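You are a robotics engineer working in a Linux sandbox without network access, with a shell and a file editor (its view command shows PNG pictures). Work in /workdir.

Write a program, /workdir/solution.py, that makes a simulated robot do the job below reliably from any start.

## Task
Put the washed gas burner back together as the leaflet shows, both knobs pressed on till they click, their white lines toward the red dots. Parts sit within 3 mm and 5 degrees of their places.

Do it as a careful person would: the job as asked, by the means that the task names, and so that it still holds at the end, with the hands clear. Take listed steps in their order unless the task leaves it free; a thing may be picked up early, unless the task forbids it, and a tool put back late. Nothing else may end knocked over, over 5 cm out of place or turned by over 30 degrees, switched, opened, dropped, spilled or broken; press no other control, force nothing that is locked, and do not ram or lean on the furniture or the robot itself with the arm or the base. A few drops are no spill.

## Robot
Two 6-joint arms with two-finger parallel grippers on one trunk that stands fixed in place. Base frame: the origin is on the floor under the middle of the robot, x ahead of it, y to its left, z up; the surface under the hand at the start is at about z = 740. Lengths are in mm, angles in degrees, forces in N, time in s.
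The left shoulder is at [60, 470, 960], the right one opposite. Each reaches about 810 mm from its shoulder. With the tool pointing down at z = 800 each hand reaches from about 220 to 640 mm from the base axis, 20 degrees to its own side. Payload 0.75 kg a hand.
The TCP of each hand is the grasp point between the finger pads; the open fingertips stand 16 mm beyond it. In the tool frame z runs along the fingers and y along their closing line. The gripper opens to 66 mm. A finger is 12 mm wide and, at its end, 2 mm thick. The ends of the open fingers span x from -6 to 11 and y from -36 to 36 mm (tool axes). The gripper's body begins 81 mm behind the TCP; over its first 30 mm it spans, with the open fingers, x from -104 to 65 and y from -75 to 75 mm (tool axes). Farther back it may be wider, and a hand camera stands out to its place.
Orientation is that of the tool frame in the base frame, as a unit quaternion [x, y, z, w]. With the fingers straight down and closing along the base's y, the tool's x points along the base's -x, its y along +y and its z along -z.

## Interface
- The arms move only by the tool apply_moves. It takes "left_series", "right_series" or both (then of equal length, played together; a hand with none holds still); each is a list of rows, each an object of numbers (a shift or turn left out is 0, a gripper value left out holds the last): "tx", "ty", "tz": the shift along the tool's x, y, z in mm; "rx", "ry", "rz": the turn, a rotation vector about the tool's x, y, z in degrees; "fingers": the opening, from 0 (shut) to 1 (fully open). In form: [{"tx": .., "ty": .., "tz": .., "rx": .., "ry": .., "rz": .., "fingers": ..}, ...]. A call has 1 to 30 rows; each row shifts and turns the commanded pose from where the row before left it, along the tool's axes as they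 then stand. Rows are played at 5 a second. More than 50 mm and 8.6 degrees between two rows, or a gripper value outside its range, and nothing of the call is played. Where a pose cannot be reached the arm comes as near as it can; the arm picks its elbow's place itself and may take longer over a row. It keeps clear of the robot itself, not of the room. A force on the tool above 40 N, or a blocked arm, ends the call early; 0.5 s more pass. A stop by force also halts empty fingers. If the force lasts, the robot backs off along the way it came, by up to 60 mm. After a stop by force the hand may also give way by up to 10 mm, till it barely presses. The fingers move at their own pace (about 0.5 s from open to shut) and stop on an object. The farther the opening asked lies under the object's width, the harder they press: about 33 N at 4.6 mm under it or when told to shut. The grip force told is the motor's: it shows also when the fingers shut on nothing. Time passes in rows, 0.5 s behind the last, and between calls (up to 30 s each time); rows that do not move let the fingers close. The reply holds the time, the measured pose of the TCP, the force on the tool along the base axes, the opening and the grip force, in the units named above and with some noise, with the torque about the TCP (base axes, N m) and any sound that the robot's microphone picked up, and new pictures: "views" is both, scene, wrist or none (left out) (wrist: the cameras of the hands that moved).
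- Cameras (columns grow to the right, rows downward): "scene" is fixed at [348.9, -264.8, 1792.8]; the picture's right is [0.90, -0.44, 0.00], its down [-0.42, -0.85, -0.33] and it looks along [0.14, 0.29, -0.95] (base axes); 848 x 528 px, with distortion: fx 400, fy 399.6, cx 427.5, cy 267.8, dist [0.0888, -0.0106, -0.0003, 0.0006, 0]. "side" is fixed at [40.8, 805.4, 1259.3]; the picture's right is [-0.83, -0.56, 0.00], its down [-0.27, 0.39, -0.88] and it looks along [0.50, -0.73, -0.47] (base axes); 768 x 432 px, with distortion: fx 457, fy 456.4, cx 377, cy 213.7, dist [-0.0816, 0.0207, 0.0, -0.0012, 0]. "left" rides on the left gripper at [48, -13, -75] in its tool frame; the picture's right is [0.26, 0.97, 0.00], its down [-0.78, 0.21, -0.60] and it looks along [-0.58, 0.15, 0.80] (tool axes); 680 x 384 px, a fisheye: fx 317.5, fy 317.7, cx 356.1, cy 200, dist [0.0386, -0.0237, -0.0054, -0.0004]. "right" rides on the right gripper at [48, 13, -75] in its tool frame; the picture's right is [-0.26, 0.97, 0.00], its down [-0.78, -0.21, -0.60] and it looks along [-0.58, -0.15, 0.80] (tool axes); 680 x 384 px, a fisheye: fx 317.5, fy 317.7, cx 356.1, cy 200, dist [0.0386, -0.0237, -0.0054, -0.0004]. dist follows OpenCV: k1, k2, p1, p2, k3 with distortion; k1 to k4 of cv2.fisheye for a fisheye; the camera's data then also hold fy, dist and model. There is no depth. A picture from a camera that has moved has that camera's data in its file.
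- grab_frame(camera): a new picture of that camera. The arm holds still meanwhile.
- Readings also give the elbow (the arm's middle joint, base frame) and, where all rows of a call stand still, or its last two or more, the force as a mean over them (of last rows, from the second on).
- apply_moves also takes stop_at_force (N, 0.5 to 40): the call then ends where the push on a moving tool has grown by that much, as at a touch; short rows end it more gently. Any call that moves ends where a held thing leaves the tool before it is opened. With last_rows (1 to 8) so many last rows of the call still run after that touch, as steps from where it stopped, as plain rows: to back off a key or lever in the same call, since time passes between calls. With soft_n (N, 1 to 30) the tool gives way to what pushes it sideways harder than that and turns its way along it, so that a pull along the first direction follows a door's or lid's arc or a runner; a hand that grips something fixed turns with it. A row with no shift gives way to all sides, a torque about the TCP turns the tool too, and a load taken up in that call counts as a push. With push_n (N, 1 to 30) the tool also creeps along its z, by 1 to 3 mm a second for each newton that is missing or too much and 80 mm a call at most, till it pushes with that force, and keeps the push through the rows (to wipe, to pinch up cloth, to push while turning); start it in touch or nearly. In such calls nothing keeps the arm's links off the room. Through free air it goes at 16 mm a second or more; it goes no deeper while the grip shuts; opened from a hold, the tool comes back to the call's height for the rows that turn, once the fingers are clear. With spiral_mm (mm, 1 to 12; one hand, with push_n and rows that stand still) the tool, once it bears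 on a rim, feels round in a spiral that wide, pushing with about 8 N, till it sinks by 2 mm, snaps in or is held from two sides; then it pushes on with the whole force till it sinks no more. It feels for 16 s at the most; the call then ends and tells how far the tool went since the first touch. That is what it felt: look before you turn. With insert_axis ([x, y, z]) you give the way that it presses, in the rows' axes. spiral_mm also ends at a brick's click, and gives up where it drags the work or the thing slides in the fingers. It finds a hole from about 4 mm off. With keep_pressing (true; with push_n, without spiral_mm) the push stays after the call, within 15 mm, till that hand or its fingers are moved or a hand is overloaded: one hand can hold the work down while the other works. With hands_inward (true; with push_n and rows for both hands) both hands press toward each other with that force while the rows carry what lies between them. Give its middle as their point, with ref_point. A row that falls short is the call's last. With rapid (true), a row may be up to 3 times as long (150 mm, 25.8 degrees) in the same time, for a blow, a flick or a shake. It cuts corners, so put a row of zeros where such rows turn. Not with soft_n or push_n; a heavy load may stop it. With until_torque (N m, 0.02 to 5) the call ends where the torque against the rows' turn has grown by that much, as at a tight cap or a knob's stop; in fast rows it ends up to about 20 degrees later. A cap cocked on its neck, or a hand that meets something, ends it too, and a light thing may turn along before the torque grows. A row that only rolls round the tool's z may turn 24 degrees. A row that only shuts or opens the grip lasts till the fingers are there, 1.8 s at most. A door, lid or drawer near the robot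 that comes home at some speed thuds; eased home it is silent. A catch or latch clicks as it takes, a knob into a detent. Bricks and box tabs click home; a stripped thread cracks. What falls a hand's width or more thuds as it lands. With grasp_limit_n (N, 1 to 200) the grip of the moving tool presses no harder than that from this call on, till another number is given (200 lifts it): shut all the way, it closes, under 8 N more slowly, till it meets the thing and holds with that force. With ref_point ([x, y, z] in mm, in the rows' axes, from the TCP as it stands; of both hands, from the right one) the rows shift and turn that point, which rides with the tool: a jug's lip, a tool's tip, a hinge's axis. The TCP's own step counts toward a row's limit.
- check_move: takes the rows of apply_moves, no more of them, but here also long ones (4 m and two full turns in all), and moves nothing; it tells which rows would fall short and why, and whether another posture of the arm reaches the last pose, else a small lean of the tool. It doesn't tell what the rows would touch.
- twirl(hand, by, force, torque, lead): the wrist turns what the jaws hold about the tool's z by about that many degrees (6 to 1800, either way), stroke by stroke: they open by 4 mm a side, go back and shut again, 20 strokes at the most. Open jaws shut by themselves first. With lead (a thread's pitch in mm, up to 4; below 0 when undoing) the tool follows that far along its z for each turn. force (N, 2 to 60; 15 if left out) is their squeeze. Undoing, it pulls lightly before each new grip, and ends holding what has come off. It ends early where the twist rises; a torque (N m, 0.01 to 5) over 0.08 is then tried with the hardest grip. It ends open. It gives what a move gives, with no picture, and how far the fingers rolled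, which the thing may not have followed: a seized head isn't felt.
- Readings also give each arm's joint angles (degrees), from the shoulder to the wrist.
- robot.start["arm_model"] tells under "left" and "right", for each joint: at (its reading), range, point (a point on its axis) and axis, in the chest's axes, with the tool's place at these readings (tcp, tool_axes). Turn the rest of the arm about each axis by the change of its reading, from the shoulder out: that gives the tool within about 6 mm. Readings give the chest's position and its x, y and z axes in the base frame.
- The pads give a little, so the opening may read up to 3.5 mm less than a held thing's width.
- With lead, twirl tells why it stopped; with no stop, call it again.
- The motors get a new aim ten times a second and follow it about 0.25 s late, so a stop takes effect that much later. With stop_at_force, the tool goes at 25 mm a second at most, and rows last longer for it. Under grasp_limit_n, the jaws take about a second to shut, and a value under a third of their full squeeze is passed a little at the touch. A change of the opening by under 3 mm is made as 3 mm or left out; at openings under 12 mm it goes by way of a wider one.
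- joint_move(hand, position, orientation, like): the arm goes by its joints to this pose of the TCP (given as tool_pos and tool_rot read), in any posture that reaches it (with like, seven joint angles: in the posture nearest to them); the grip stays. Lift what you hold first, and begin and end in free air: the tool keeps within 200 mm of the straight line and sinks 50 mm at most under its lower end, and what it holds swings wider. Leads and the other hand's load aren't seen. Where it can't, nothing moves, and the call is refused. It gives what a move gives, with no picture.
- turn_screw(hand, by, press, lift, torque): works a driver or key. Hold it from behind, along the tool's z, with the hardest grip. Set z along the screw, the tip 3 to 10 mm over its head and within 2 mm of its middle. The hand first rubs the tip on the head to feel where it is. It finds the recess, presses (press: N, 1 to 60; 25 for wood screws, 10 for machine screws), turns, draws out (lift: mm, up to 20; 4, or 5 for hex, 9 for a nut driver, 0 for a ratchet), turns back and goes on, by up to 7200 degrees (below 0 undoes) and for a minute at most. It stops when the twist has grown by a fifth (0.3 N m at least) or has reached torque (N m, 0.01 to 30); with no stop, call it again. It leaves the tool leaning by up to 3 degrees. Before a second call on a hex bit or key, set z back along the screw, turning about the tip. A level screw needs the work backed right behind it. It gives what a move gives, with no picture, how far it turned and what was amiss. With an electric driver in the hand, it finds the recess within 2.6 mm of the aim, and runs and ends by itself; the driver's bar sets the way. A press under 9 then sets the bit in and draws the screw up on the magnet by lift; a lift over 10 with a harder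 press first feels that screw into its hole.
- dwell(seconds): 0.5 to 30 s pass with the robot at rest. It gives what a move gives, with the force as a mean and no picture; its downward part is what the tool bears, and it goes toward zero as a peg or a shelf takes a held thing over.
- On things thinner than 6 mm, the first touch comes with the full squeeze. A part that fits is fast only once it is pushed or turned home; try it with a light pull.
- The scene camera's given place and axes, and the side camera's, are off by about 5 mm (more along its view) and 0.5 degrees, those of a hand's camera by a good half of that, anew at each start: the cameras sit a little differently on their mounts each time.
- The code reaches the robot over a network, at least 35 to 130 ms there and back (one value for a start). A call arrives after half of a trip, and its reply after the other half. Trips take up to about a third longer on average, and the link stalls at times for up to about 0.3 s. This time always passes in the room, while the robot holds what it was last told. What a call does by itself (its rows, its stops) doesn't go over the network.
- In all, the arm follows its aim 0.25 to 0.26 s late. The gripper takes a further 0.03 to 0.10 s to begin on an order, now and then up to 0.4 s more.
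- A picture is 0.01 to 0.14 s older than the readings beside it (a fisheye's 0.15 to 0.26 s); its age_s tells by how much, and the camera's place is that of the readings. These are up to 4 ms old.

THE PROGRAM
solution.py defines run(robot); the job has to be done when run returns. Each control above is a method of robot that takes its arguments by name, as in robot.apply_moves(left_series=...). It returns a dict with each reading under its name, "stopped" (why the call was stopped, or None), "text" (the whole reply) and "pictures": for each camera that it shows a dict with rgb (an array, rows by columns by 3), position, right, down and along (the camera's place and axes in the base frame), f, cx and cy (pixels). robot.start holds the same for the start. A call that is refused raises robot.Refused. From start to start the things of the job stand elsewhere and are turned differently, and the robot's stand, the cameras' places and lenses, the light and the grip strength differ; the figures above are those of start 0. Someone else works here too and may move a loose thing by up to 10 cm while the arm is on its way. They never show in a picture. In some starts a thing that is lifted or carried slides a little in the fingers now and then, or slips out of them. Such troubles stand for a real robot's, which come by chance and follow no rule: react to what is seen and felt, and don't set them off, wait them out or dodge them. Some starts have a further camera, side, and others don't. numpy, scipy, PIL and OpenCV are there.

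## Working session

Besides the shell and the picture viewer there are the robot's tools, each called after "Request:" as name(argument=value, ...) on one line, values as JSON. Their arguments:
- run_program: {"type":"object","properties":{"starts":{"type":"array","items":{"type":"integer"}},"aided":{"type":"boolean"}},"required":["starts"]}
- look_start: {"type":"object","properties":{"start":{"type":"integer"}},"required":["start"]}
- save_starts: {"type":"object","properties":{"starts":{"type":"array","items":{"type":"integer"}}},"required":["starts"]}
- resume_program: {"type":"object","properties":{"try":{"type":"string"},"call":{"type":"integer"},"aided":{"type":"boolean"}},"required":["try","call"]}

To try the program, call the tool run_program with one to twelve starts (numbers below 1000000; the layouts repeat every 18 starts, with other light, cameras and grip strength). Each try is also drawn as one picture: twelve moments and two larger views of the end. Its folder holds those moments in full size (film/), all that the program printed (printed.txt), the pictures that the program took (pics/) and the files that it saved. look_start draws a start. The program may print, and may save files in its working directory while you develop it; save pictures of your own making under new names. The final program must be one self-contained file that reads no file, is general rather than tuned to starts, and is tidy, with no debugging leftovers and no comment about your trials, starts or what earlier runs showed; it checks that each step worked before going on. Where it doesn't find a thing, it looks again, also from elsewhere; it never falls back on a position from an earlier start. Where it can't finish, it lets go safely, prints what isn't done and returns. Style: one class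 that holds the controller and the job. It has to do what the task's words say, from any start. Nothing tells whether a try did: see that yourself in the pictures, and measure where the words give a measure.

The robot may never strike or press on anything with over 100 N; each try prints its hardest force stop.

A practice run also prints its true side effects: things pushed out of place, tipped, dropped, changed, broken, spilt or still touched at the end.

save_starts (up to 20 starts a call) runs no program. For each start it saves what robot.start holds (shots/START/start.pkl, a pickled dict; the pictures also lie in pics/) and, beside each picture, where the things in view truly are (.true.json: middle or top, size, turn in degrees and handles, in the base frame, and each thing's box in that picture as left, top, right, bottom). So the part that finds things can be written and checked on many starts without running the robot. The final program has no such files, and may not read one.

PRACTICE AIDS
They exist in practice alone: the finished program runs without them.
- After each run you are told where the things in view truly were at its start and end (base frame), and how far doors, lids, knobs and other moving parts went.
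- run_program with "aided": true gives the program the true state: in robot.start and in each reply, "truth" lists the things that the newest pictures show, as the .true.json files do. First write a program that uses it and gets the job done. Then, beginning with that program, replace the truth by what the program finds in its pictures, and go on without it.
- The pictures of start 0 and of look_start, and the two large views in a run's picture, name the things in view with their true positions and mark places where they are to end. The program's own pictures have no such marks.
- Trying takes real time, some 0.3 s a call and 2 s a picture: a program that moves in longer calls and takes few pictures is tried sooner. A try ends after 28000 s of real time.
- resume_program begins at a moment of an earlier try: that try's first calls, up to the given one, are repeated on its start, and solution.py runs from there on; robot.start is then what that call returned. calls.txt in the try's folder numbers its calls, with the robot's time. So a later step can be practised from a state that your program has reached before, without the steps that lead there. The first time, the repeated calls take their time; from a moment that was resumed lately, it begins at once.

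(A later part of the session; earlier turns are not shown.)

```bash
cd /workdir; sed -n 1,400p src/d_job.py
```

```text
# -------------------------------------------------------------------------------------------- job

ROW = ('tx', 'ty', 'tz', 'rx', 'ry', 'rz')
FULL_OPENING = 66.0
DOWN = np.array([0, 0, -1.0])
STRIDE = 3.0           # one step of a slow approach
HOVER = 16             # the gap under a part at the last look before it goes in
REGRASP = 4.0          # what one more grasp costs in a plan
SLANTS = [(0.45, 0.55, 0.7), (0.1, 0.75, 0.65), (0.7, 0.3, 0.65)]   # ways to look at a part
MEETING = shift(380, 0, 1070)   # where a part goes from hand to hand
WORK_AREA = (530, 150), (330, 690)   # its middle and half its size; beyond lie another job's things
STANDOFF = 80          # how far from their grasps the hands start and end that
SLIDES = np.array([*product((-7.5, -5, -2.5, 0), (-3.5, 0, 3.5)),   # down and aside in the pads
                   *product(np.arange(2.5, 21, 2.5), [0])])
SIDES = {'left': 1, 'right': -1}
PARKED = np.array([33, -15, 115.5, 0, 79.5, 0])   # the left arm's joints, out to its side
TUCKED = np.array([-85, -15, 115.5, 0, 79.5, 0])  # and swung in, out of the scene camera's view

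# What is calibrated: for each arm six joint offsets and the twist of its camera, then the base.
ARM_SIGMAS = [1, 1, 1, 3, 3, 3, 2.5, 2.5, 4, 0.35, 0.35, 0.35]
BASE_SIGMAS = [25, 25, 0.7, 5]
VIEW_SIGMAS = [0.3, 0.3, 0.3, 0.08, 0.08, 0.08]   # what is left unexplained in each picture

BODY_POINTS = cloud(BASE_BODY + GAS_INLET, 10)
BASE_POINTS = np.vstack([cloud(BASE, 5), BODY_POINTS[BODY_POINTS[:, 2] > -45]])
RIM_POINTS, HOLDER_POINTS = cloud(TRAY_RIM, 4), cloud(HOLDER)
LEAFLET_POINTS, STAND_POINTS = cloud(LEAFLET, 20), cloud(ROBOT_STAND, 20)

# The leaflet's order: each kind of part with its seat in the base's axes.
STEPS = [(BOWL, np.eye(4)), *((TUBE, at) for at in NOZZLES), (HEAD, shift(0, 0, 12)),
         (RING, shift(0, 0, 47.3)), (CROWN, shift(0, 0, 47.3)), (CAP, shift(0, 0, 66)),
         *((PRONG, at) for at in SOCKETS), *((KNOB, at) for at in SPINDLES)]

# Each kind, how many there are, and the tray (left or right) about which they are sought first.
STOCK = [(BOWL, 1, 0), (HEAD, 1, 0), (TUBE, 2, 0), (KNOB, 2, 0),
         (PRONG, 4, 1), (RING, 1, 1), (CROWN, 1, 1), (CAP, 1, 1)]


class Setback(Exception):
    """A step did not work out."""
    weight = 1


class Halt(Setback):
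    """An arm was stopped on its way."""


class DeadEnd(Setback):
    """Trying once more is not likely to help."""
    weight = 4


class BurnerJob:
    """Calibrates both arms on the burner's base, then fits the parts one by one."""

    def __init__(self, robot):
        self.robot = robot
        self.arms = [self._new_arm(index, name) for index, name in enumerate(SIDES)]
        self.pass_tables, self.done, self.flaws = {}, 0, []
        self._forget()

    def _new_arm(self, index, name):
        start, first = self.robot.start, 12 * index
        arm = Record(index=index, name=name, joint_slots=np.s_[first:first + 6],
                     camera_slots=np.s_[first + 6:first + 12], bias=np.zeros(6), held=None,
                     adrift=False)
        self._read(arm, start)
        arm.command = arm.joints
        arm.mount = between(forward(name, arm.joints), camera_pose(start['pictures'][name]))
        return arm

    def _forget(self):
        """Starts over with no calibration and nothing found."""
        self.state = np.r_[np.zeros(24), 500, 0, PLATE, 0]
        self.cov = np.diag(np.array(2 * ARM_SIGMAS + BASE_SIGMAS, float) ** 2)
        self.prior, self.views, self.scene_fix = None, [], np.eye(4)
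        self.trays, self.leaflet, self.parts = [], None, []

    # ---------------------------------------------------------------------------------- the robot

    @staticmethod
    def _read(arm, reply):
        """Takes over the readings; the joint angles are sharpened by the tool's finer one."""
        arm.angles = list(reply[arm.name + '_joint angles'])
        joints = np.delete(arm.angles, 2) * JOINT_SIGNS[arm.name]
        rates = jacobian(arm.name, joints)
        miss = reply[arm.name + '_tool_pos'] - forward(arm.name, joints)[:3, 3]
        arm.joints = joints + rates.T @ np.linalg.solve(rates @ rates.T + 6 * np.eye(3), miss)
        arm.opening = reply[arm.name + '_opening']
        arm.push = reply[arm.name + '_contact_force'][2]

    def _tool(self, arm, joints=None):
        joints = arm.joints if joints is None else joints
        return forward(arm.name, joints + self.state[arm.joint_slots])

    def _joints(self, arm, tool):
        return backward(arm.name, tool) - self.state[arm.joint_slots]

    def _mount(self, arm):
        return arm.mount @ twist(self.state[arm.camera_slots])

    def _miss(self, arm, goal, point):
        """How far a point that rides with the tool is from where the tool's goal puts it."""
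        return (goal - self._tool(arm))[:3] @ np.r_[point, 1]

    def _play(self, arm, commands, opening=None, rest=1, **options):
        """Sends the arm through these joint commands and minds what it holds."""
        path = [arm.command]
        for command in commands:
            step = untwist(between(*forward(arm.name, np.array([path[-1], command]))))
            pieces = int(max(np.linalg.norm(step[:3]) / 46, np.linalg.norm(step[3:]) / 8)) + 1
            path += list(np.linspace(path[-1], command, pieces + 1)[1:])
        poses = forward(arm.name, np.array(path + [path[-1]] * rest))
        rows = [dict(zip(ROW, step)) for step in untwist(between(poses[:-1], poses[1:])).tolist()]
        if opening is not None:
            rows[len(commands) // 3]['fingers'] = float(np.clip(opening / FULL_OPENING, 0, 1))
        for first in range(0, len(rows), 30):
            try:
                options[arm.name + '_series'] = rows[first:first + 30]
                reply = self.robot.apply_moves(**options)
            except self.robot.Refused as refusal:
                arm.command, arm.adrift = arm.joints, True
                raise Setback(f'a move of the {arm.name} arm was refused ({refusal})') from None
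            self._read(arm, reply)
            halted = reply['stopped'] or 'out of reach' in reply['text']
            arm.command, arm.adrift = arm.joints if halted else path[-1], arm.adrift or halted
            self._mind_load(arm, reply)
            if halted:
                short = untwist(between(forward(arm.name, arm.joints), poses[-1]))
                if reply['stopped'] or (np.abs(short) > (25, 25, 25, 6, 6, 6)).any():
                    raise Halt(f'the {arm.name} arm was halted ({reply["stopped"] or "reach"})')
                break

    def _mind_load(self, arm, reply):
        part = arm.held
        if part:
            part.pose = self._tool(arm) @ part.grip
            part.clicked |= part.kind is KNOB and 'snap' in reply['text']
            if arm.opening < 0.4 * part.hold.width or 'left the tool' in (reply['stopped'] or ''):
                arm.held, part.dropped, part.known = None, True, False
                part.pose = self._grounded(part.kind, part.pose)
                raise Setback(f'the {part.kind.name} slipped out of the hand')

    def _follow(self, arm, path, opening=None):
        """Moves along a path of joint angles, each command led ahead by the joint's lag.

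        What is left of the lag at the end goes into the arm's bias for the next moves.
        """
        path = np.vstack([arm.joints, path])
        steps = untwist(between(*(forward(arm.name, ends) for ends in (path[:-1], path[1:]))))
        length = np.r_[0, np.cumsum(np.maximum(np.linalg.norm(steps[:, :3], axis=1) / 36,
                                               np.linalg.norm(steps[:, 3:], axis=1) / 7) + 1e-9)]
        eased = 1 - np.cos(np.linspace(0, np.pi, int(1.57 * length[-1] + 0.8) + 2))
        path = np.array([np.interp(eased / 2 * length[-1], length, q) for q in path.T]).T
        sags, plays = lags(arm.name, path)
        lead, way, turned_at, commands = arm.command - path[0] - sags[0], np.zeros(6), path[0], []
        for k in range(1, len(path)):
            ahead = path[min(k + 2, len(path) - 1)] - path[k - 1]
            turning = (np.abs(ahead) > 0.025) & (np.sign(ahead) != way)
            turned_at = np.where(turning, path[k - 1], turned_at)
            way = np.where(turning, np.sign(ahead), way)
            lead = np.where(way, arm.bias + way * plays[k], lead)
            commands += [path[n] + sags[n] + lead for n in range(k - (k == 1), k + 1)]
        self._play(arm, commands, opening)
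        say('   move', arm.name, len(commands), 'miss', (self._tool(arm) - self._tool(arm, path[-1]))[:3, 3], 'dq', arm.joints - path[-1], 'mid', arm.bias)  #D
        if arm.adrift:
            self._command(arm, commands[-1])
        else:
            slid = (arm.joints - turned_at) * way > 0.3
            arm.bias = arm.bias + 0.4 * slid * np.clip(path[-1] - arm.joints, -0.6, 0.6)

    def _command(self, arm, joints):
        """Sets the command outright, which makes it known exactly again."""
        goal = forward(arm.name, joints)
        spin = Rotation.from_matrix(goal[:3, :3]).as_quat()
        try:
            reply = self.robot.joint_move(hand=arm.name, position=goal[:3, 3].tolist(),
                                          orientation=spin.tolist(), like=arm.angles)
        except self.robot.Refused:
            return
        self._read(arm, reply)
        arm.command, arm.adrift = arm.joints if reply['stopped'] else joints, False
        self._mind_load(arm, reply)

    def _straight(self, arm, joints, goal):
        """Joint angles along the straight way from a posture to a tool pose, within their range."""
        start = self._tool(arm, joints)
        tools = start @ twist(np.linspace(0, 1, 9)[1:, None] * untwist(between(start, goal)))
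        path = np.unwrap(np.vstack([joints, self._joints(arm, tools)]), period=360, axis=0)
        return np.clip(path, LOWEST_JOINTS - 4, HIGHEST_JOINTS + 2)

    def _move(self, arm, goal):
        self._follow(arm, self._straight(arm, arm.joints, goal)[1:])

    def _creep(self, arm, goal, point, way, force=lambda ahead: 7, aside=lambda ahead: 0):
        """Moves a point that rides with the tool along a line to its goal, in corrected steps.

        It ends at a click, or where something holds it back with the force that is allowed at
        that distance from the goal; likewise it may keep aside. Returns the way that it took.
        """
        tool, misses, stalled = self._tool(arm), [self._miss(arm, goal, point)], 0.0
        sag, play = lags(arm.name, arm.joints)
        pace = self._joints(arm, shift(STRIDE * way) @ tool) - arm.joints
        sense = np.sign(pace) * (np.abs(pace) > 0.04) * (0, 1, 1, 0, 0, 0)
        loose = sense * (arm.joints + sag + arm.bias - arm.command) + 0.75 * play
        command = arm.command + sense * np.maximum(loose, 0)
        for _ in range(50):
            ahead = misses[-1] @ way
            if ahead < 0.9 or arm.held and arm.held.clicked:
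                break
            stride = np.clip(ahead, 1.5, STRIDE)
            step = stride * way + 0.45 * (misses[-1] - ahead * way + aside(ahead)) * (stalled < 6)
            command = backward(arm.name, shift(step) @ forward(arm.name, command))
            try:
                self._play(arm, [command], rest=0)
            except Halt:
                stalled = np.inf
            misses.append(self._miss(arm, goal, point))
            stalled = max(stalled + stride - 1.5 * (ahead - misses[-1] @ way), 0)
            say('   creep', -misses[-1], 'stalled', float(stalled), 'push', arm.push)  #D
            limit = force(misses[-1] @ way)
            if stalled > 6 + 1.5 * limit or stalled > 2 and arm.push > limit:
                break
        return -np.array(misses)

    def _raised(self, arm, tool, height):
        """The tool pose lifted to a height, and drawn in as far as its reach then asks."""
        lifted = shift(0, 0, max(height - tool[2, 3], 0)) @ tool
        wrist = lifted[:3, 3] - HAND_LENGTH * lifted[:3, 2] - SHOULDERS[arm.name]
        excess = np.hypot(*wrist[:2]) - np.sqrt(max(597 ** 2 - wrist[2] ** 2, 0))
        return shift(*-unit(wrist[:2]) * max(excess, 0), 0) @ lifted

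    def _travel(self, arm, goal, opening=None):
        """Goes up, across and down to a tool pose, high enough to clear everything."""
        start, points = self._tool(arm), self._obstacles(arm.held)
        load = arm.held and (arm.held.grip, arm.held.kind.low, arm.held.kind.high)
        wide = max(arm.opening, opening or 0)
        best = None
        for lift in (0, 25, 50, 80, 120, 170):
            height = max(start[2, 3], goal[2, 3]) + lift
            up = self._straight(arm, arm.joints, self._raised(arm, start, height))
            down = self._straight(arm, self._joints(arm, goal), self._raised(arm, goal, height))
            across = np.linspace(up[-1], down[-1], 24)
            tools = self._tool(arm, across)
            gap = np.minimum(clearance(tools, points, 0, wide, load), self._headroom(tools, wide))
            if best is None or gap.min() > best + 3:
                best, path = gap.min(), np.vstack([up[1:], across, down[-2::-1]])
            if best > 25:
                break
        self._follow(arm, path, opening)

    def _park(self, arm, posture=PARKED):
        """Takes an arm out of the way."""
        goal = self._tool(arm, posture * (SIDES[arm.name], 1, 1, 1, 1, 1))
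        if np.linalg.norm((self._tool(arm) - goal)[:3, 3]) > 40:
            arm.adrift = arm.adrift or not arm.held
            self._travel(arm, goal, None if arm.held else FULL_OPENING)

    def _other(self, arm):
        return self.arms[1 - arm.index]

    def _holder(self, part):
        return next((arm for arm in self.arms if arm.held is part), None)

    # ----------------------------------------------------------------------------------- the room

    @property
    def base(self):
        return shift(self.state[24:27]) @ turn('z', self.state[27])

    @property
    def holders(self):
        return [part.home for part in self.parts if part.kind is PRONG]

    def _floor(self, points):
        """The height of what lies under each point: the plate, a tray or the table."""
        heights = np.full(points.shape[:-1], TABLE)
        for pose, mesh, top in [*((tray, TRAY[0], TRAY_FLOOR) for tray in self.trays),
                                (self.base, BASE_BODY[0], PLATE)]:
            own = apply(np.linalg.inv(pose), points)[..., :2]
            inside = (own > mesh.points.min(0)[:2]) & (own < mesh.points.max(0)[:2])
            heights[inside.all(-1)] = top
        return heights + self.state[26] - PLATE

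    def _grounded(self, kind, pose):
        """The pose moved up or down till the part rests on what lies under it."""
        points = apply(pose, kind.skin.data)
        return shift(0, 0, self._floor(points.mean(0)[None])[0] - points[:, 2].min()) @ pose

    def _headroom(self, tools, opening):
        """How far the hand stays above the floor; the fingertips may come 8 mm closer."""
        corners = apply(tools, hand_corners(opening))
        heights = corners[..., 2] - self._floor(corners)
        heights[:, -4:] += 8 * (heights[:, -4:] > 0.8)
        return heights.min(1)

    def _obstacles(self, part=None, pose=None):
        """Points on all that is in the way but the part and, at a pose, what seats it there."""
        others = [other for other in self.parts if other is not part]
        seats = np.vstack([apply(self.base, BASE_POINTS),
                           *(apply(holder, HOLDER_POINTS) for holder in self.holders),
                           *(apply(other.pose, other.kind.points) for other in others
                             if other.seat is not None)])
        if pose is not None:
            gaps, _ = part.kind.skin.query(apply(np.linalg.inv(pose), seats), distance_upper_bound=6)
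            seats = seats[gaps > 5]
        clouds = [STAND_POINTS, seats, *(apply(tray, RIM_POINTS) for tray in self.trays),
                  *(apply(other.pose, other.kind.points) for other in others if other.seat is None)]
        if self.leaflet is not None:
            clouds.append(apply(self.leaflet, LEAFLET_POINTS))
        return np.vstack(clouds)

    def _screens(self, thing=None):
        """The shapes that may hide a thing, or the base if no thing is named."""
        screens = [(part.kind.shape[:1], part.pose) for part in self.parts
                   if part is not thing and part.known]
        if thing is not None:
            screens += [(BASE_BODY + BASE[:5], self.base), (LEAFLET, self.leaflet),
                        *((HOLDER, at) for at in self.holders)]
        return screens

    # ------------------------------------------------------------------------------------ looking

    def _look(self, arm):
        shot = self.robot.grab_frame(camera=arm.name)['pictures'][arm.name]
        picture = develop(shot, self._tool(arm) @ self._mount(arm))
        mask_fingers(picture, self._mount(arm), arm.opening)
        picture.arm, picture.joints = arm, arm.joints
        return picture

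    def _overview(self):
        for arm in sorted(self.arms, key=lambda arm: SIDES[arm.name] * self._tool(arm)[1, 3]):
            self._park(arm, TUCKED)
        shot = self.robot.grab_frame(camera='scene')['pictures']['scene']
        return develop(shot, self.scene_fix @ camera_pose(shot))

    def _scout(self, arm):
        """A picture of the table's middle from high above, by a hand's camera."""
        tools, costs = self._viewpoints(arm, np.array([450, 30, PLATE]), 400, 150, 12)
        self._park(self._other(arm))
        self._travel(arm, tools[np.argmin(costs + tilt(tools @ self._mount(arm) @ OVER) / 20)])
        return self._look(arm)

    def _viewpoints(self, arm, target, distance, margin=22, aim=0):
        """Tool poses from which the hand's camera faces a point, and how awkward each is."""
        turns = np.array([pointing(yaw, lean) for yaw in range(0, 360, 20)
                          for lean in (-35, -20, -5, 10, 25, 40)])
        sights = (turns @ self._mount(arm) @ turn('x', aim))[:, :3]
        tools = shift(target - distance * sights[..., 2] - sights[..., 3]) @ turns
        costs = strain(self._joints(arm, tools))
        gaps = np.minimum(clearance(tools, self._obstacles(), 0, FULL_OPENING),
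                          self._headroom(tools, FULL_OPENING))
        return tools, np.where(gaps > margin, costs, np.inf)

    def _look_at(self, part, pose, sight, wide=False):
        """A picture of a part at a pose, by the hand that best looks along a way in its axes."""
        pose, aim = pose @ shift(part.kind.middle), 12 if wide else 18
        distance = 290 if wide else 160 + 0.6 * (part.kind.high - part.kind.low).max()
        choices = []
        for arm in self.arms:
            tools, costs = self._viewpoints(arm, pose[:3, 3], distance, aim=aim)
            cameras = tools @ self._mount(arm) @ turn('x', aim)
            costs += 4 * np.linalg.norm(np.abs(between(pose, cameras)[:, :3, 2]) - sight, axis=1)
            costs += 6 * np.any([hides(mesh, between(at, pose)[:3, 3], between(at, cameras)[:, :3, 3])
                                 for shape, at in self._screens(part) for mesh in shape], 0)
            costs += np.abs(self._joints(arm, tools) - arm.joints)[:, 5] / 150
            costs += np.linalg.norm(pose[:3, 3] - SHOULDERS[arm.name]) / 50
            choices.append((np.inf if arm.held else costs.min(), arm, tools[costs.argmin()]))
        cost, arm, tool = min(choices, key=lambda choice: choice[0])
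        if cost == np.inf:
            return None
        self._park(self._other(arm))
        self._travel(arm, tool, FULL_OPENING)
        return self._look(arm)

    def _base_views(self, arm, joints):
        """The base's pose in a camera's axes, and how it changes with the calibrated values."""
        states = self.state + 1e-3 * np.vstack([np.zeros(28), np.eye(28)])
        cameras = (forward(arm.name, joints + states[:, arm.joint_slots]) @ arm.mount
                   @ twist(states[:, arm.camera_slots]))
        views = between(cameras, shift(states[:, 24:27]) @ turn('z', states[:, 27]))
        return views[0], untwist(between(views[0], views[1:])).T / 1e-3

    def _measure_base(self, picture, search=0):
        """Measures the base in a hand's picture and refines the calibration with it.

        Returns the base's pose as this picture shows it, or None where it does not show it.
        """
        view, rates = self._base_views(picture.arm, picture.joints)
        noise = spread(VIEW_SIGMAS, np.linalg.inv(view))
        cov, start, screens = rates @ self.cov @ rates.T + noise, None, self._screens()
        if search:
            stances = shift(0, 0, self.state[26]) @ turn('z', self.state[27] + np.arange(-9, 10, 3))
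            places = scan(picture, BASE, stances, self.state[24:26], (search, search), 4, 1)
            if not places:
                return None
            start = match_marks(picture, BASE, self.base, cov, places[0][1], screens)
        result = fit(picture, BASE, self.base, cov, start, screens, (3, 2, 1.5))
        say('base', picture.arm.name, result.quality, result.count, untwist(between(self.base, result.pose)))  #D
        if result.quality < 0.5 or result.count < (120 if search else 25):
```

```bash
cd /workdir; sed -n 400,780p src/d_job.py
```

```text
        if result.quality < 0.5 or result.count < (120 if search else 25):
            return None
        soften = np.linalg.inv(np.eye(6) + result.info @ noise)
        seen = between(picture.pose, result.pose)
        self.views.append(Record(arm=picture.arm, joints=picture.joints, seen=seen,
                                 info=soften @ result.info, pull=soften @ result.pull))
        self._adjust()
        picture.pose = self._tool(picture.arm, picture.joints) @ self._mount(picture.arm)
        return picture.pose @ seen

    def _adjust(self):
        """Solves for the calibration that best explains all views of the base."""
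        first, weight = self.prior
        for _ in range(3):
            info, pull = weight.copy(), weight @ (first - self.state)
            for view in self.views:
                expected, rates = self._base_views(view.arm, view.joints)
                info += rates.T @ view.info @ rates
                pull += rates.T @ (view.info @ untwist(between(expected, view.seen)) + view.pull)
            step = np.linalg.solve(info, pull)
            self.state = self.state + step
            if np.abs(step).max() < 0.3:
                break
        self.cov = np.linalg.inv(info)

    def _calibrate(self, arm):
        """Looks at the base from well-spread orientations of the hand."""
        self._park(self._other(arm))
        used, good = [], 0
        for attempt in range(14):
            target = apply(self.base, np.array([(-55., 0, 0)]))[0]
            distance = (200, 250)[attempt % 2] if good else 270
            tools, costs = self._viewpoints(arm, target, distance, 25 if good > 1 else 45)
            if used:
                apart = [np.linalg.norm(untwist(between(tool, tools))[:, 3:], axis=1) for tool in used]
                costs -= np.minimum(np.min(apart, 0), 90) / 15
            if costs.min() < np.inf:
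                used.append(tools[costs.argmin()])
                with suppress(Setback):
                    self._travel(arm, used[-1], FULL_OPENING)
                    good += self._measure_base(self._look(arm), 70 if good < 4 else 0) is not None
            if good == 7:
                return
        raise Setback(f'the {arm.name} camera does not find the base')

    def _adopt(self, part, result, picture):
        """Takes over a fit. A round part keeps its spin, unless it is a knob and shows its line."""
        spin = 0 if part.kind is PRONG else -heading(between(part.pose, result.pose))
        part.pose, part.cov = result.pose @ turn('z', spin), result.cov
        if part.kind is KNOB:
            spin = read_line(picture, part.pose, self._screens(part))
            part.pose, part.line_seen = part.pose @ turn('z', spin or 0), spin is not None

    def _measure(self, part, picture):
        """Refines a resting part's pose with a picture. Returns how well it shows there, or 0."""
        cov = part.cov + spread([1.5, 1.5, 0.5, 0.2, 0.2, 1], level_axes(part.kind, part.pose))
        result = hunt(picture, part.kind.shape, part.pose, cov, self._screens(part))
        say('measure', part.kind.name, result.quality, result.count, result.pose[:3, 3], heading(result.pose), float(tilt(result.pose)), (result.pose - part.pose)[:3, 3])  #D
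        if result.quality < 0.5 or result.count < 20:
            return 0
        self._adopt(part, result, picture)
        if self._blind(part) and tilt(part.pose) < 30:
            return 0
        share = result.count / len(outline(picture, part.kind.shape, part.pose).points)
        return result.quality * min(0.4 + 0.7 * share, 1)

    def _measure_held(self, arm, picture):
        """Measures how the part sits in the hand; it is taken to have slid only where it shows.

        It may have sunk by its weight, been pushed up by its seat, or swung between the pads.
        """
        part, tool = arm.held, self._tool(arm)
        kind, screens = part.kind, self._screens(part)
        row, column = divmod(part.grasp, len(kind.spins))
        expected = tool @ squared(part.grip, kind.grasps[row, column])
        pad = between(expected, tool @ PAD)
        sway = 3 if kind in (BOWL, RING) or part.hold.risk > 5 else 0.5
        aside = unit(np.cross(DOWN, tool[:3, 1]))
        ways = np.c_[[np.cross(tool[:3, 1], aside), aside] @ expected[:3, :3], np.zeros((2, 3))]
        steady = spread([1, 0.4, 1, sway, 1.5, sway], pad)
        slid = spread([1.5, 0.4, 1.5, sway, 3, sway], pad) + 16 * np.outer(ways[0], ways[0])
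        swung = spread([5, 0.5, 5, 2 * sway, 15, 2 * sway], pad) + 3 * slid

        def attempt(cov, start=None, reaches=(5, 3, 2, 1.5)):
            return fit(picture, kind.shape, expected, cov, start, screens, reaches, folds=True)

        def merit(result):
            away = untwist(between(expected, result.pose))
            surprise = np.sqrt(away @ np.linalg.solve(slid, away) / max(result.count, 1))
            shown = min(result.count / max(results[0].count, 1), 1)
            return result.support * np.sqrt(shown) - 0.4 * surprise

        results = [attempt(steady, None, (2, 1.5)), attempt(steady)]
        if max(result.support for result in results) < 0.92:
            results += [attempt(slid, start) for start in expected @ twist(SLIDES @ ways)]
            results += [attempt(swung, start)
                        for start in guesses(picture, kind.shape, expected, swung, screens)]
        best = max(results, key=merit)
        say('held', results[0].support, best.support, best.count, untwist(between(tool @ PAD, best.pose @ pad)), 'opening', arm.opening)  #D
        part.pose, part.cov = tool @ part.grip, steady
        if best.support > 0.45 and best.count > 20:
            self._adopt(part, best, picture)
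            part.grip = between(tool, part.pose)
            likeness = (part.grip @ kind.grasps[row])[:, :3, :3].trace(0, 1, 2)
            part.grasp = row * len(kind.spins) + likeness.argmax()

    def _measure_placed(self, part, seat, picture):
        """Measures a part that was let go on its seat. Returns whether the picture shows it."""
        kind = part.kind
        self._measure_base(picture)
        place, screens = self.base @ seat, self._screens(part)
        if kind is not PRONG:
            place = place @ turn('z', heading(between(place, part.pose)))
        play = spread([0.8, 0.8, 0.6, 1.5, 2.5, 1] if kind is PRONG else [1, 1, 0.7, 1, 1, 1])
        part.pose, part.cov = place @ shift(0, 0, 1.5), spread([4, 4, 5, 5, 5, 5])
        best = steady = hunt(picture, kind.shape, place, play, screens)
        astray = hunt(picture, kind.shape, part.pose, part.cov, screens)
        if astray.quality > best.quality + 0.15 and astray.count > 0.6 * best.count:
            best = astray
        say('placed', kind.name, steady.quality, best.quality, best.count, untwist(between(place, best.pose)))  #D
        shown = best.quality > 0.55 and best.count > 20
        if shown:
            self._adopt(part, best, picture)
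        return shown

    def _sits(self, part, seat, slack=3.5):
        """Whether the part, as last measured, is on its seat; one that is cocked stands proud."""
        off, points = between(self.base @ seat, part.pose), part.kind.points
        rise = (apply(off, points) - points)[:, 2].max()
        say('sits', float(rise), off[:3, 3], float(tilt(off)), heading(off))  #D
        return (rise < slack and np.hypot(*off[:2, 3]) < 6 and tilt(off) < 2.5 + slack
                and (part.kind not in KEYED or abs(heading(off)) < 1 + slack)
                and (part.kind is not KNOB or part.line_seen and part.clicked))

    def _confirm(self, part, seat, picture=None):
        """Whether a part that was let go sits; where a picture leaves doubt, it looks again."""
        views = (self._look_at(part, self.base @ seat, sight) for sight in SLANTS)
        for picture in filter(None, chain([picture], views)):
            if self._measure_placed(part, seat, picture) and self._sits(part, seat):
                part.seat = seat
                return True
        return False

    # ------------------------------------------------------------------------------------ finding

    def _find_base(self, picture):
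        stances = shift(0, 0, PLATE) @ turn('z', np.arange(-20, 21, 5))
        merit, pose = scan(picture, BASE, stances, (500, 0), (220, 280), 4, 1)[0]
        say('found base', float(merit), pose[:3, 3], heading(pose))  #D
        if merit < 0.36:
            raise Setback('the base is not in sight')
        cov = spread([5, 5, 0.01, 0.01, 0.01, 4])
        pose = fit(picture, BASE, pose, cov, reaches=(3, 2, 1.5)).pose
        self.state[24:] = *pose[:3, 3], heading(pose)
        self.prior = self.state.copy(), np.linalg.inv(self.cov)

    def _find_fixtures(self, picture):
        x, y = self.state[24:26]
        stances = shift(0, 0, TABLE) @ turn('z', np.arange(-15, 16, 3))
        self.trays = []
        for side in (1, -1):
            _, pose = scan(picture, TRAY, stances, (x - 20, y + side * 310), (130, 120), 5, 1)[0]
            self.trays.append(fit(picture, TRAY, pose, spread([8, 8, 0.1, 0.1, 0.1, 2]),
                                  others=[(BASE_BODY, self.base)]).pose)
        stances = shift(0, 0, TABLE + 2) @ turn('z', np.arange(-24, 25, 3))
        merit, pose = scan(picture, LEAFLET, stances, (x + 230, y), (80, 200), 8, 1)[0]
        self.leaflet = pose if merit > 0.4 else shift(x + 190, y, TABLE)

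    def _sightings(self, part, picture, centre, extent, count):
        """Likely poses of a part within a rectangle, best first; known things are passed over."""
        kind, places = part.kind, []
        for other in self.parts:
            if other.known and other is not part:
                picture = without(picture, apply(other.pose, other.kind.points))
        for level in (TRAY_FLOOR, PLATE)[:1 + part.dropped]:
            for stances in [kind.upright, *kind.fallen * part.dropped]:
                shape = kind.marks if stances is kind.upright else kind.shape
                found = scan(picture, shape, shift(0, 0, level) @ stances, centre, extent, 3, 9)
                places += [(merit, level, pose) for merit, pose in found]
        poses = [self._grounded(kind, pose)
                 for _, level, pose in sorted(places, key=lambda place: -place[0])
                 if abs(self._floor(middle(kind, pose)[None])[0] - level) < 10
                 and self._vacant(part, pose)]
        return poses[:count]

    def _vacant(self, part, pose):
        """Whether a part could be at a pose, as nothing else is known to be there."""
        taken = [(apply(self.base, GAS_INLET[0].points).mean(0), 45),
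                 *((middle(other.kind, other.pose), 15)
                   for other in self.parts if other is not part and other.known)]
        spot = middle(part.kind, pose)
        return (spot[1] > min(self.state[25], 0) - 545
                and all(np.linalg.norm((spot - at)[:2]) > room for at, room in taken))

    def _survey(self, picture):
        """Takes a first guess at each part's place from the scene camera."""
        for kind, count, tray in STOCK:
            centre = self.trays[tray][:2, 3] + (50, 0)
            for _ in range(count):
                part = Record(kind=kind, seat=None, known=True, dropped=False, touched=False,
                              inspected=False, clicked=False, line_seen=False,
                              spurned=np.zeros((2, kind.grasps.size // 16)))
                poses = self._sightings(part, picture, centre, (230, 200), 1)
                self._suppose(part, poses[0] if poses else self.trays[tray])
                part.home = part.pose
                self.parts.append(part)

    @staticmethod
    def _suppose(part, pose, propped=False):
        """Gives a part a rough pose. A prong in its holder hangs a little to its arm's side."""
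        sigmas = [5, 5, 0.7, 0.3, 0.3, 8]
        if propped:
            pose, sigmas = shift(0, 0, 5) @ pose, [5, 5, 6, 10, 10, 10]
        elif part.kind is PRONG and tilt(pose) < 1:
            pose, sigmas = pose @ shift(0, 0, 0.4) @ turn('y', -2.3), [5, 5, 0.7, 1, 1, 8]
        elif part.kind is CAP or tilt(pose) > 1:
            sigmas = [5, 5, 0.7, 2, 2, 8]
        part.pose, part.cov = pose, spread(sigmas, level_axes(part.kind, pose))

    def _seek(self, part, pictures, centre, extent):
        """Gives a part the pose about a place that the pictures bear out best, if there is one."""
        best, part.known = (0.68, part.pose, part.cov), False
        poses = [pose for picture in pictures
                 for pose in self._sightings(part, picture, centre, (extent, extent), 5)]
        for pose, propped in product(poses + [part.pose] * part.dropped, range(1 + part.dropped)):
            self._suppose(part, pose, propped)
            scores, spots = zip(*((self._measure(part, picture), middle(part.kind, part.pose))
                                  for picture in pictures))
            discord = max(np.linalg.norm(spots[-1] - spots[0]) - 2.5, 0)
            score = np.mean(scores) - 0.015 * discord - 0.08 * propped - 0.03 * (tilt(pose) > 1)
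            if score > best[0] and self._vacant(part, part.pose):
                best, part.known = (score, part.pose, part.cov), True
        _, part.pose, part.cov = best
        say('sought', part.kind.name, part.known, best[0], middle(part.kind, part.pose), part.pose[:3, 2])  #D

    def _take_stock(self, picture, centre, wanted):
        """Measures the tray and the loose parts about a place, and seeks those that have gone."""
        nearest = int(np.argmin([np.linalg.norm(tray[:2, 3] - centre) for tray in self.trays]))
        for sigma in (10, 45):
            cov = spread([sigma, sigma, 0.3, 0.1, 0.1, 1.5])
            result = hunt(picture, TRAY, self.trays[nearest], cov, self._screens(TRAY))
            say('tray', result.quality, result.count, (result.pose - self.trays[nearest])[:2, 3])  #D
            if result.quality > 0.6 + sigma / 200 and result.count > 70:
                self.trays[nearest] = result.pose
                break
        near = [part for part in self.parts if part.seat is None and part is not wanted
                and np.linalg.norm(part.pose[:2, 3] - centre) < 110]
        near = [wanted, *(part for part in near if self._in_view(part, picture))]
        for part in near:
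            part.known = (part.known or not part.dropped) and self._measure(part, picture) > 0
        for part in near:
            if not part.known:
                part.dropped |= wanted.dropped
                self._seek(part, [picture], centre, 130)
            part.inspected |= part.known
            if part.known and not part.touched and tilt(part.pose) < 8:
                standing = shift(part.pose[:3, 3]) @ turn('z', heading(part.pose))
                part.home = self._grounded(part.kind, standing)

    def _in_view(self, part, picture):
        """Whether the picture would show enough of a part at its pose to measure it."""
        points = outline(picture, part.kind.shape, part.pose, 3, self._screens(part)).points
        uv = project(picture, apply(between(picture.pose, part.pose), points))
        return pixel(picture.free, uv).sum() > 28

    def _places(self, part):
        """Where to look for a part: where it was, where the scene camera suggests, then all over."""
        last = part.pose[:3, 3]
        yield part.pose
        for _ in range(1 if part.dropped else 2):
            poses = self._sightings(part, self._overview(), *WORK_AREA, 20)
            for _ in range(4):
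                if poses:
                    yield poses[0]
                    poses = [pose for pose in poses if np.hypot(*(pose - poses[0])[:2, 3]) > 60]
            part.dropped = True
        spots = np.array(list(product((340, 500, 660), self.state[25] + range(-450, 751, 150), [0])))
        for spot in sorted(spots, key=lambda spot: np.linalg.norm(spot - last)):
            yield self._grounded(part.kind, shift(spot))

    def _locate(self, part):
        """Finds a part with a hand's camera, and measures it and what stands around it.

        How a dropped part lies is settled by two close looks, from above and from aslant.
        """
        kind = part.kind
        for pose in self._places(part):
            for attempt in range(3):
                wide, centre = part.dropped and not attempt, middle(kind, pose)[:2]
                standing = kind is PRONG and tilt(pose) < 20 and not part.dropped
                picture = self._look_at(part, pose, SLANTS[0] if standing else np.abs(pose[2, :3]),
                                        wide)
                if picture is None:
                    break
                self._take_stock(picture, centre, part)
                if not part.known:
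                    break
                pose, found = part.pose, middle(kind, part.pose)[:2]
                if np.linalg.norm(found - centre) < 45 and not wide:
                    if part.dropped:
                        pictures = filter(None, [picture, self._look_at(part, pose, SLANTS[0])])
                        self._seek(part, list(pictures), found, 24)
                    if part.known:
                        part.dropped = False
                        return
        raise DeadEnd(f'the {kind.name} is nowhere to be seen')

    # ----------------------------------------------------------------------------------- planning

    def _handling(self, part, grasps, pose, lift, graze=0):
        """For each arm, the cost of each grasp of a part at a pose from which it is lifted.

        At a high cost the hand may graze its surroundings so deeply.
        """
        kind, points = part.kind, self._obstacles(part, pose)
        points = points[np.linalg.norm(points - pose[:3, 3], axis=1) < 280]
        tools = pose @ grasps
        backs = shift([[(0, 0, -hold.approach)] for hold in kind.holds])
        stages = np.array([tools, tools @ backs, shift(0, 0, lift) @ tools])
        costs = np.array([strain(self._joints(arm, stages)).max(0) for arm in self.arms])
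        costs += (tilt(tools @ OVER) / 50) ** 2
        for row, hold in enumerate(kind.holds):
            headroom = self._headroom(tools[row], hold.opening) + 3
            costs[:, row, headroom < 0.5] = np.inf
            which = costs[:, row].min(0) < np.inf
            if which.any():
                gaps = np.min([clearance(stage[row, which], points, hold.width, hold.opening)
                               for stage in stages] + [headroom[which]], 0)
                crowding = 4 * ramp(gaps, 16, 2.5) ** 2 + 10 * np.maximum(2.5 - gaps, 0)
                costs[:, row, which] += np.where(gaps > 0.5 - graze, crowding, np.inf)
        return costs

    def _station(self, part, pose, lift=HOVER):
        """What it costs each arm with each grasp to bring a part to a pose, and to take it again.

        A round part may arrive at any spin, so a held one gets the spin that suits its hand.
        """
        kind, grasps, arm = part.kind, part.kind.grasps.copy(), self._holder(part)
        if arm:
            row, column = divmod(part.grasp, len(kind.spins))
            grasps[row] = kind.spins @ np.linalg.inv(part.grip @ kind.spins[column])
        taking = putting = self._handling(part, grasps, pose, lift)
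        if kind not in KEYED:
            putting = np.broadcast_to(taking.min(2, keepdims=True), taking.shape)
            if arm:
                pose = pose @ kind.spins[taking[arm.index, row].argmin()] @ kind.spins[column].T
        return Record(pose=pose, taking=taking.reshape(2, -1), putting=putting.reshape(2, -1))

    def _rests(self, part):
        """The stations at which a part can be set down, on the emptiest spot of each tray."""
        kind, around = part.kind, cKDTree(self._obstacles(part)[:, :2])
        grid = np.array(list(product(range(-120, 121, 15), range(-90, 91, 15), [0])))
        stances = [] if kind is PRONG else list(turn('z', range(0, 360 if kind is KNOB else 1, 45)))
        if kind in (TUBE, PRONG):
            stances += [stance for fallen in kind.fallen[:2] for stance in fallen[::2]]
        poses = [part.home] if kind is PRONG else []
        for tray in self.trays:
            gaps = around.query(apply(tray, grid)[:, :2])[0] - (kind.high - kind.low).max() / 2
            best = np.argmax(np.minimum(gaps, 55) - np.linalg.norm(grid, axis=1) / 8)
            if gaps[best] > 5:
                spot = tray @ shift(grid[best])
                poses += [self._grounded(kind, spot @ stance) for stance in stances]
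        return [self._station(part, pose) for pose in poses]

    @staticmethod
    def _standoff(arm, tools, back=STANDOFF):
        return shift(0, SIDES[arm.name] * 60, 0) @ tools @ shift(0, 0, -back)

    def _pass_table(self, kind):
        """For each left and right grasp, the cost of holding a part with both, and its pose then."""
        if kind.name not in self.pass_tables:
            grasps = kind.grasps.reshape(-1, 4, 4)
            poses = np.tile(MEETING, (1500, 1, 1))
            poses[:, :3, :3] = Rotation.random(len(poses), random_state=0).as_matrix()
            poses = poses @ shift(-kind.middle)
            left, right = (np.array([self._meeting_strain(arm, poses @ grasp) for grasp in grasps])
                           for arm in self.arms)
            best = np.array([(row + right).argmin(1) for row in left])
            costs = np.take_along_axis(left, best, 1) + np.take_along_axis(right, best.T, 1).T
            gaps = np.zeros(costs.shape)
            for k, grasp in enumerate(grasps):
```

```bash
cd /workdir; sed -n 780,1110p src/d_job.py; cat src/e_run.py
```

```text
            for k, grasp in enumerate(grasps):
                gaps[k] = hand_gaps(kind, grasp, kind.holds[k // len(kind.spins)].width,
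                                    np.minimum(costs[k], costs[:, k]) < np.inf)
            gaps = np.minimum(gaps, gaps.T)
            costs += np.where(gaps > 6, 4 * ramp(gaps, 25, 6) ** 2, np.inf)
            self.pass_tables[kind.name] = Record(costs=costs, poses=poses, best=best)
        return self.pass_tables[kind.name]

    def _meeting_strain(self, arm, tools):
        """How awkward it is to hold a part for the other hand; each has to keep to its side."""
        costs = np.full(len(tools), np.inf, np.float32)
        fair = (tools[:, 1, 2] * SIDES[arm.name] < -0.35) & (tools[:, 2, 2] < 0.2)
        stages = np.array([tools[fair], self._standoff(arm, tools[fair])])
        costs[fair] = strain(self._joints(arm, stages)).max(0) / 2
        return costs

    def _plan(self, part, seat):
        """The next move on the cheapest way to a seat: to pick, put, pass or set down the part."""
        kind, arm = part.kind, self._holder(part)
        tolls, risks = (np.repeat(column, len(kind.spins)) + part.spurned
                        for column in zip(*((hold.toll, hold.risk) for hold in kind.holds)))
        if not arm:
            poses = [part.pose, part.pose @ OTHER_END][:1 + (kind is TUBE and tilt(part.pose) > 45)]
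            picking = [self._handling(part, kind.grasps, pose, 35, 3).reshape(2, -1) + risks
                       for pose in poses]
        goal = self._station(part, self.base @ seat, kind.entry + HOVER)
        rests, passing = [], np.full((1, 1), np.inf)
        for effort, bearable in enumerate((9, 9 if kind is PRONG else 35, np.inf)):
            if effort == 1 and kind is not PRONG:
                rests = self._rests(part)
            if effort == 2:
                passing = self._pass_table(kind).costs.copy()
                if arm:
                    own = (passing, passing.T)[arm.index][part.grasp]
                    gaps = hand_gaps(kind, np.linalg.inv(part.grip), part.hold.width, own < np.inf)
                    own[gaps < 4] = np.inf
            onward = goal.putting + tolls
            for _ in range(4 if rests else 3):
                taking = onward + risks
                passes = np.array([passing + taking[1], passing.T + taking[0]])
                options = np.array(np.broadcast_arrays(
                    goal.putting + tolls, passes.min(2) + REGRASP,
                    *(rest.putting + (rest.taking + taking).min() + REGRASP for rest in rests)))
                onward = options.min(0)
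            if arm:
                choices = options[:, arm.index, part.grasp]
                choices[0] = np.inf if self._blind(part) else choices[0]
            cost = (choices if arm else picking + onward).min()
            if cost < bearable:
                break
        else:
            raise DeadEnd(f'no grasp takes the {kind.name} to its place')
        if not arm:
            end, hand, grasp = np.unravel_index((picking + onward).argmin(), np.shape(picking))
            return Record(act=self._pick, arm=self.arms[hand], grasp=grasp, pose=poses[end],
                          cost=cost)
        choice = choices.argmin()
        if choice == 1:
            grasp, table = passes[arm.index, part.grasp].argmin(), self._pass_table(kind)
            pose = table.poses[table.best[(part.grasp, grasp)[::SIDES[arm.name]]]]
            return Record(act=self._pass, arm=self._other(arm), grasp=grasp, pose=pose, cost=cost)
        act, station = (self._set_down, rests[choice - 2]) if choice else (self._put, goal)
        return Record(act=act, arm=arm, grasp=part.grasp, pose=station.pose, cost=cost)

    def _spurn(self, part, move):
        """Makes the grasp of a move that went wrong, and those like it, dearer in later plans."""
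        grasps = part.kind.grasps.reshape(-1, 4, 4)
        apart = untwist(between(grasps[move.grasp], grasps)) / (15, 15, 15, 25, 25, 25)
        part.spurned[move.arm.index] += 4 * np.exp(-np.sum(apart ** 2, 1))

    def _choose(self, kind, seat):
        """The loose part of a kind that is left on the plate, or else the easiest to fit."""
        def cost(part):
            try:
                return self._plan(part, seat).cost
            except Setback:
                return np.inf

        loose = [part for part in self.parts if part.kind is kind and part.seat is None]
        for part in loose:
            if part.dropped:
                self._locate(part)
        loose = [part for part in loose if middle(kind, part.pose)[2] > PLATE] or loose
        return min(loose, key=cost) if len(loose) > 1 else loose[0]

    # ----------------------------------------------------------------------------------- handling

    def _close_on(self, arm, part, grasp):
        """Brings the open fingers from before a part to one of its grasps and shuts them."""
        kind = part.kind
        hold = kind.holds[grasp // len(kind.spins)]
        goal = part.pose @ kind.grasps.reshape(-1, 4, 4)[grasp]
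        self._move(arm, shift(0, 0, 2) @ goal @ shift(0, 0, 10 - hold.approach))
        miss = self._creep(arm, goal, PAD[:3, 3], goal[:3, 2])[-1] @ goal[:3, :3]
        closed = np.hypot(*miss[:2]) < 4.5 and -4.5 < miss[2] < 7
        if closed:
            self._play(arm, [], 0, rest=3)
            closed = max(hold.width - 4.5, 0.4 * hold.width) < arm.opening < hold.width + 2.5
            say('closed', arm.opening, hold.width)  #D
        if not closed:
            self._withdraw(arm, hold, hold.approach)
            raise Setback(f'the fingers did not close on the {kind.name}')
        part.grip = squared(between(self._tool(arm), part.pose), between(part.pose, goal))
        part.grasp, part.hold, part.touched, arm.held = grasp, hold, True, part

    def _withdraw(self, arm, hold, distance):
        """Eases off, opens the fingers and draws them straight back."""
        arm.held = None
        with suppress(Halt):
            self._play(arm, [arm.joints + lags(arm.name, arm.joints)[0] + arm.bias])
        self._play(arm, [], hold.opening, rest=2)
        self._move(arm, self._tool(arm) @ shift(0, 0, -distance))

    def _pick(self, part, move):
        arm, kind = move.arm, part.kind
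        row, column = divmod(move.grasp, len(kind.spins))
        hold, part.pose = kind.holds[row], move.pose
        self._park(self._other(arm))
        goal = part.pose @ kind.grasps[row, column] @ shift(0, 0, -hold.approach)
        self._travel(arm, goal, hold.opening)
        if not self._measure(part, self._look(arm)):
            raise Setback(f'the {kind.name} is no longer where it was')
        if (np.linalg.norm(untwist(between(move.pose, part.pose)).reshape(2, 3), axis=1) > 7).any():
            return
        self._close_on(arm, part, move.grasp)
        start = self._tool(arm)
        if tilt(part.pose) < 20 and (kind is PRONG or part.pose[2, 3] > PLATE - 10):
            self._creep(arm, shift(0, 0, 18) @ start, part.grip[:3, 3], -DOWN)
        self._move(arm, shift(0, 0, 35) @ start)
        self._measure_held(arm, self._look(arm))

    def _pass(self, part, move):
        taker, giver, kind = move.arm, self._other(move.arm), part.kind
        self._travel(giver, move.pose @ np.linalg.inv(part.grip))
        self._measure_held(giver, self._look(giver))
        row, column = divmod(move.grasp, len(kind.spins))
        goal, hold = part.pose @ kind.grasps[row, column], part.hold
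        self._travel(taker, self._standoff(taker, goal), kind.holds[row].opening)
        leaver = taker
        try:
            self._move(taker, goal @ shift(0, 0, -max(kind.holds[row].approach, 45)))
            picture = self._look(taker)
            mask_fingers(picture, between(self._tool(giver), picture.pose), giver.opening)
            part.pose = self._tool(giver) @ part.grip
            part.cov = spread([3, 3, 3, 2, 2, 2], shift(kind.middle))
            self._measure(part, picture)
            self._close_on(taker, part, move.grasp)
            giver.held, leaver = None, giver
            self._withdraw(giver, hold, STANDOFF)
        finally:
            self._move(leaver, self._standoff(leaver, self._tool(leaver), 10))
            self._park(leaver)
        self._measure_held(taker, self._look(taker))

    def _set_down(self, part, move):
        arm = move.arm
        self._travel(arm, shift(0, 0, HOVER) @ move.pose @ np.linalg.inv(part.grip))
        self._measure_held(arm, self._look(arm))
        goal = shift(DOWN) @ move.pose @ np.linalg.inv(part.grip)
        self._creep(arm, goal, part.grip[:3, 3], DOWN, lambda ahead: 5)
        self._withdraw(arm, part.hold, part.hold.approach)
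        self._suppose(part, move.pose)
        self._locate(part)

    def _put(self, part, move):
        """Lowers the part into its seat; where it bears on a rim, lifts it and tries close by."""
        arm, kind, planned = move.arm, part.kind, part.grip
        seat, hover, misses = between(self.base, move.pose), kind.entry + HOVER, []

        def force(ahead):
            guided = 4 < ahead < kind.guided - kind.release
            return 5.5 if not guided else 30 if kind is KNOB else 10

        def aside(ahead):
            return -kind.hug * move.pose[:3, 0] * (ahead < kind.guided)

        self._travel(arm, shift(0, 0, hover) @ move.pose @ np.linalg.inv(part.grip))
        while not part.clicked:
            if len(misses) == 10:
                raise Setback(f'the {kind.name} does not go in')
            place = self._sight(arm) @ seat
            if np.linalg.norm(untwist(between(planned, part.grip))[3:]) > 7 or self._blind(part):
                return
            doubt = 2 * place[:2, :3] @ part.cov[:3, :3] @ place[:2, :3].T + np.eye(2)
            aim = likeliest(doubt * (1 + 0.3 * len(misses)), misses)
            goal = shift(*aim, 0) @ place @ np.linalg.inv(part.grip)
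            self._move(arm, shift(0, 0, hover) @ goal)
            track = self._creep(arm, shift(0, 0, kind.release) @ goal, part.grip[:3, 3], DOWN,
                                force, aside)
            say('inserted', len(misses), aim, untwist(between(place, part.pose)), part.clicked)  #D
            if part.clicked:
                break
            if kind is not KNOB and len(misses) > 1 and (part.pose - place)[2, 3] > kind.guided:
                self._feel_for_hole(arm)
                say('felt', untwist(between(place, part.pose)))  #D
            height = (part.pose - place)[2, 3]
            if kind is not KNOB and height < kind.guided:
                self._sight(arm)
                if self._sits(part, seat, kind.guided):
                    break
            misses.append(aim + track[np.argmax(track[:, 2] < track[-1, 2] + 2), :2])
            with suppress(Halt):
                self._move(arm, shift(0, 0, hover - height) @ self._tool(arm))
        self._withdraw(arm, part.hold, part.hold.approach)
        if not self._confirm(part, seat, self._look(arm)):
            raise Setback(f'the {kind.name} is not seen on its seat')

    def _feel_for_hole(self, arm):
        """Lets a part that bears on a rim feel about in a spiral till it sinks."""
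        with suppress(Halt):
            self._play(arm, [], rest=3, push_n=10, spiral_mm=4,
                       insert_axis=(DOWN @ self._tool(arm)[:3, :3]).tolist())
        arm.command, arm.adrift = arm.joints, True

    @staticmethod
    def _blind(part):
        """Whether the part is a knob whose white line did not show at the last look."""
        return part.kind is KNOB and not part.line_seen

    def _sight(self, arm):
        """Measures the base and the held part in one picture. Returns the base's pose in it."""
        picture = self._look(arm)
        base = self._measure_base(picture)
        self._measure_held(arm, picture)
        return self.base if base is None else base

    # -------------------------------------------------------------------------------- the whole job

    def _orient(self, scout):
        """Finds everything from afar and calibrates both arms. A hand may scout for the base."""
        self._forget()
        picture = self._overview()
        self._find_base(self._scout(scout) if scout else picture)
        self._find_fixtures(picture)
        self._survey(picture)
        seen = self.base
        for arm in self.arms[::-1]:
            self._calibrate(arm)
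        say('state', self.state)  #D
        fix = self.scene_fix = np.eye(4) if scout else self.base @ np.linalg.inv(seen)
        self.trays, self.leaflet = [fix @ pose for pose in self.trays], fix @ self.leaflet
        for part in self.parts:
            part.pose, part.home = fix @ part.pose, fix @ part.home

    def _prepare(self):
        """Gets the lie of the table, in another way if need be, and inspects all from close by."""
        for scout in (None, *self.arms):
            with suppress(Setback):
                self._orient(scout)
                break
        else:
            raise Setback("the burner's base is not found")
        for part in self.parts:
            with suppress(Setback):
                if not part.inspected:
                    self._locate(part)
        checkpoint(self, 'prepared')  #D

    def _fit_part(self, kind, seat):
        """Brings a part of a kind to a seat, and starts afresh after each setback."""
        patience = 12
        while True:
            part, move = next((arm.held for arm in self.arms if arm.held), None), None
            try:
                if part is None:
                    part = self._choose(kind, seat)
                    self._locate(part)
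                    if part.touched and self._sits(part, seat, kind.guided):
                        self._confirm(part, seat)
                for moves_left in range(12, -1, -1):
                    if part.clicked and part.seat is None:
                        self._give_up_on(part, seat)
                    if part.seat is not None:
                        return
                    if not moves_left:
                        raise Setback(f'the {kind.name} keeps shifting in the hand')
                    move = self._plan(part, seat)
                    say('MOVE', kind.name, move.act.__name__, move.arm.name, move.cost, move.grasp, tilt(kind.grasps.reshape(-1, 4, 4)[move.grasp] @ turn('x', 180)), 'q', move.arm.joints)  #D
                    move.act(part, move)
            except Setback as setback:
                say('SETBACK', setback)  #D
                patience -= setback.weight
                if patience <= 0:
                    raise
                if move is not None:
                    self._spurn(part, move)

    def _give_up_on(self, part, seat):
        """Leaves a knob as it is: once it has clicked, it can't be pulled off to try again."""
        arm = self._holder(part)
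        if arm:
            self._withdraw(arm, part.hold, part.hold.approach)
        part.seat = seat
        self.flaws.append('a knob has clicked on, but it is not seen to point at its red dot')

    def _assemble(self):
        """Fits the parts in their order, then makes sure that the loose ones on top still sit."""
        for kind, seat in STEPS[self.done:]:
            self._fit_part(kind, seat)
            self.done += 1
            checkpoint(self, self.done - 1)  #D
        for part in self.parts:
            if part.kind in (CAP, PRONG):
                seat, part.seat = part.seat, None
                if not self._confirm(part, seat):
                    self._fit_part(part.kind, seat)

    def _clear_away(self):
        """Sets down whatever is still held, and takes the hands away."""
        for arm in self.arms:
            part = arm.held
            with suppress(Setback):
                if part:
                    rest = min(self._rests(part), key=lambda at: at.putting[arm.index, part.grasp])
                    self._set_down(part, Record(arm=arm, pose=rest.pose))
        for arm in 2 * self.arms:
            with suppress(Setback):
                self._park(arm)

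    def run(self):
        try:
            self._prepare()
            self._assemble()
        except Setback as setback:
            left = [part.kind.name for part in self.parts if part.seat is None]
            self.flaws.append(f'{setback}; not fitted: {", ".join(left) or "any part"}')
        self._clear_away()
        print(f'Not done: {"; ".join(self.flaws)}.' if self.flaws else 'The burner is assembled.')
def run(robot):
    BurnerJob(robot).run()
```

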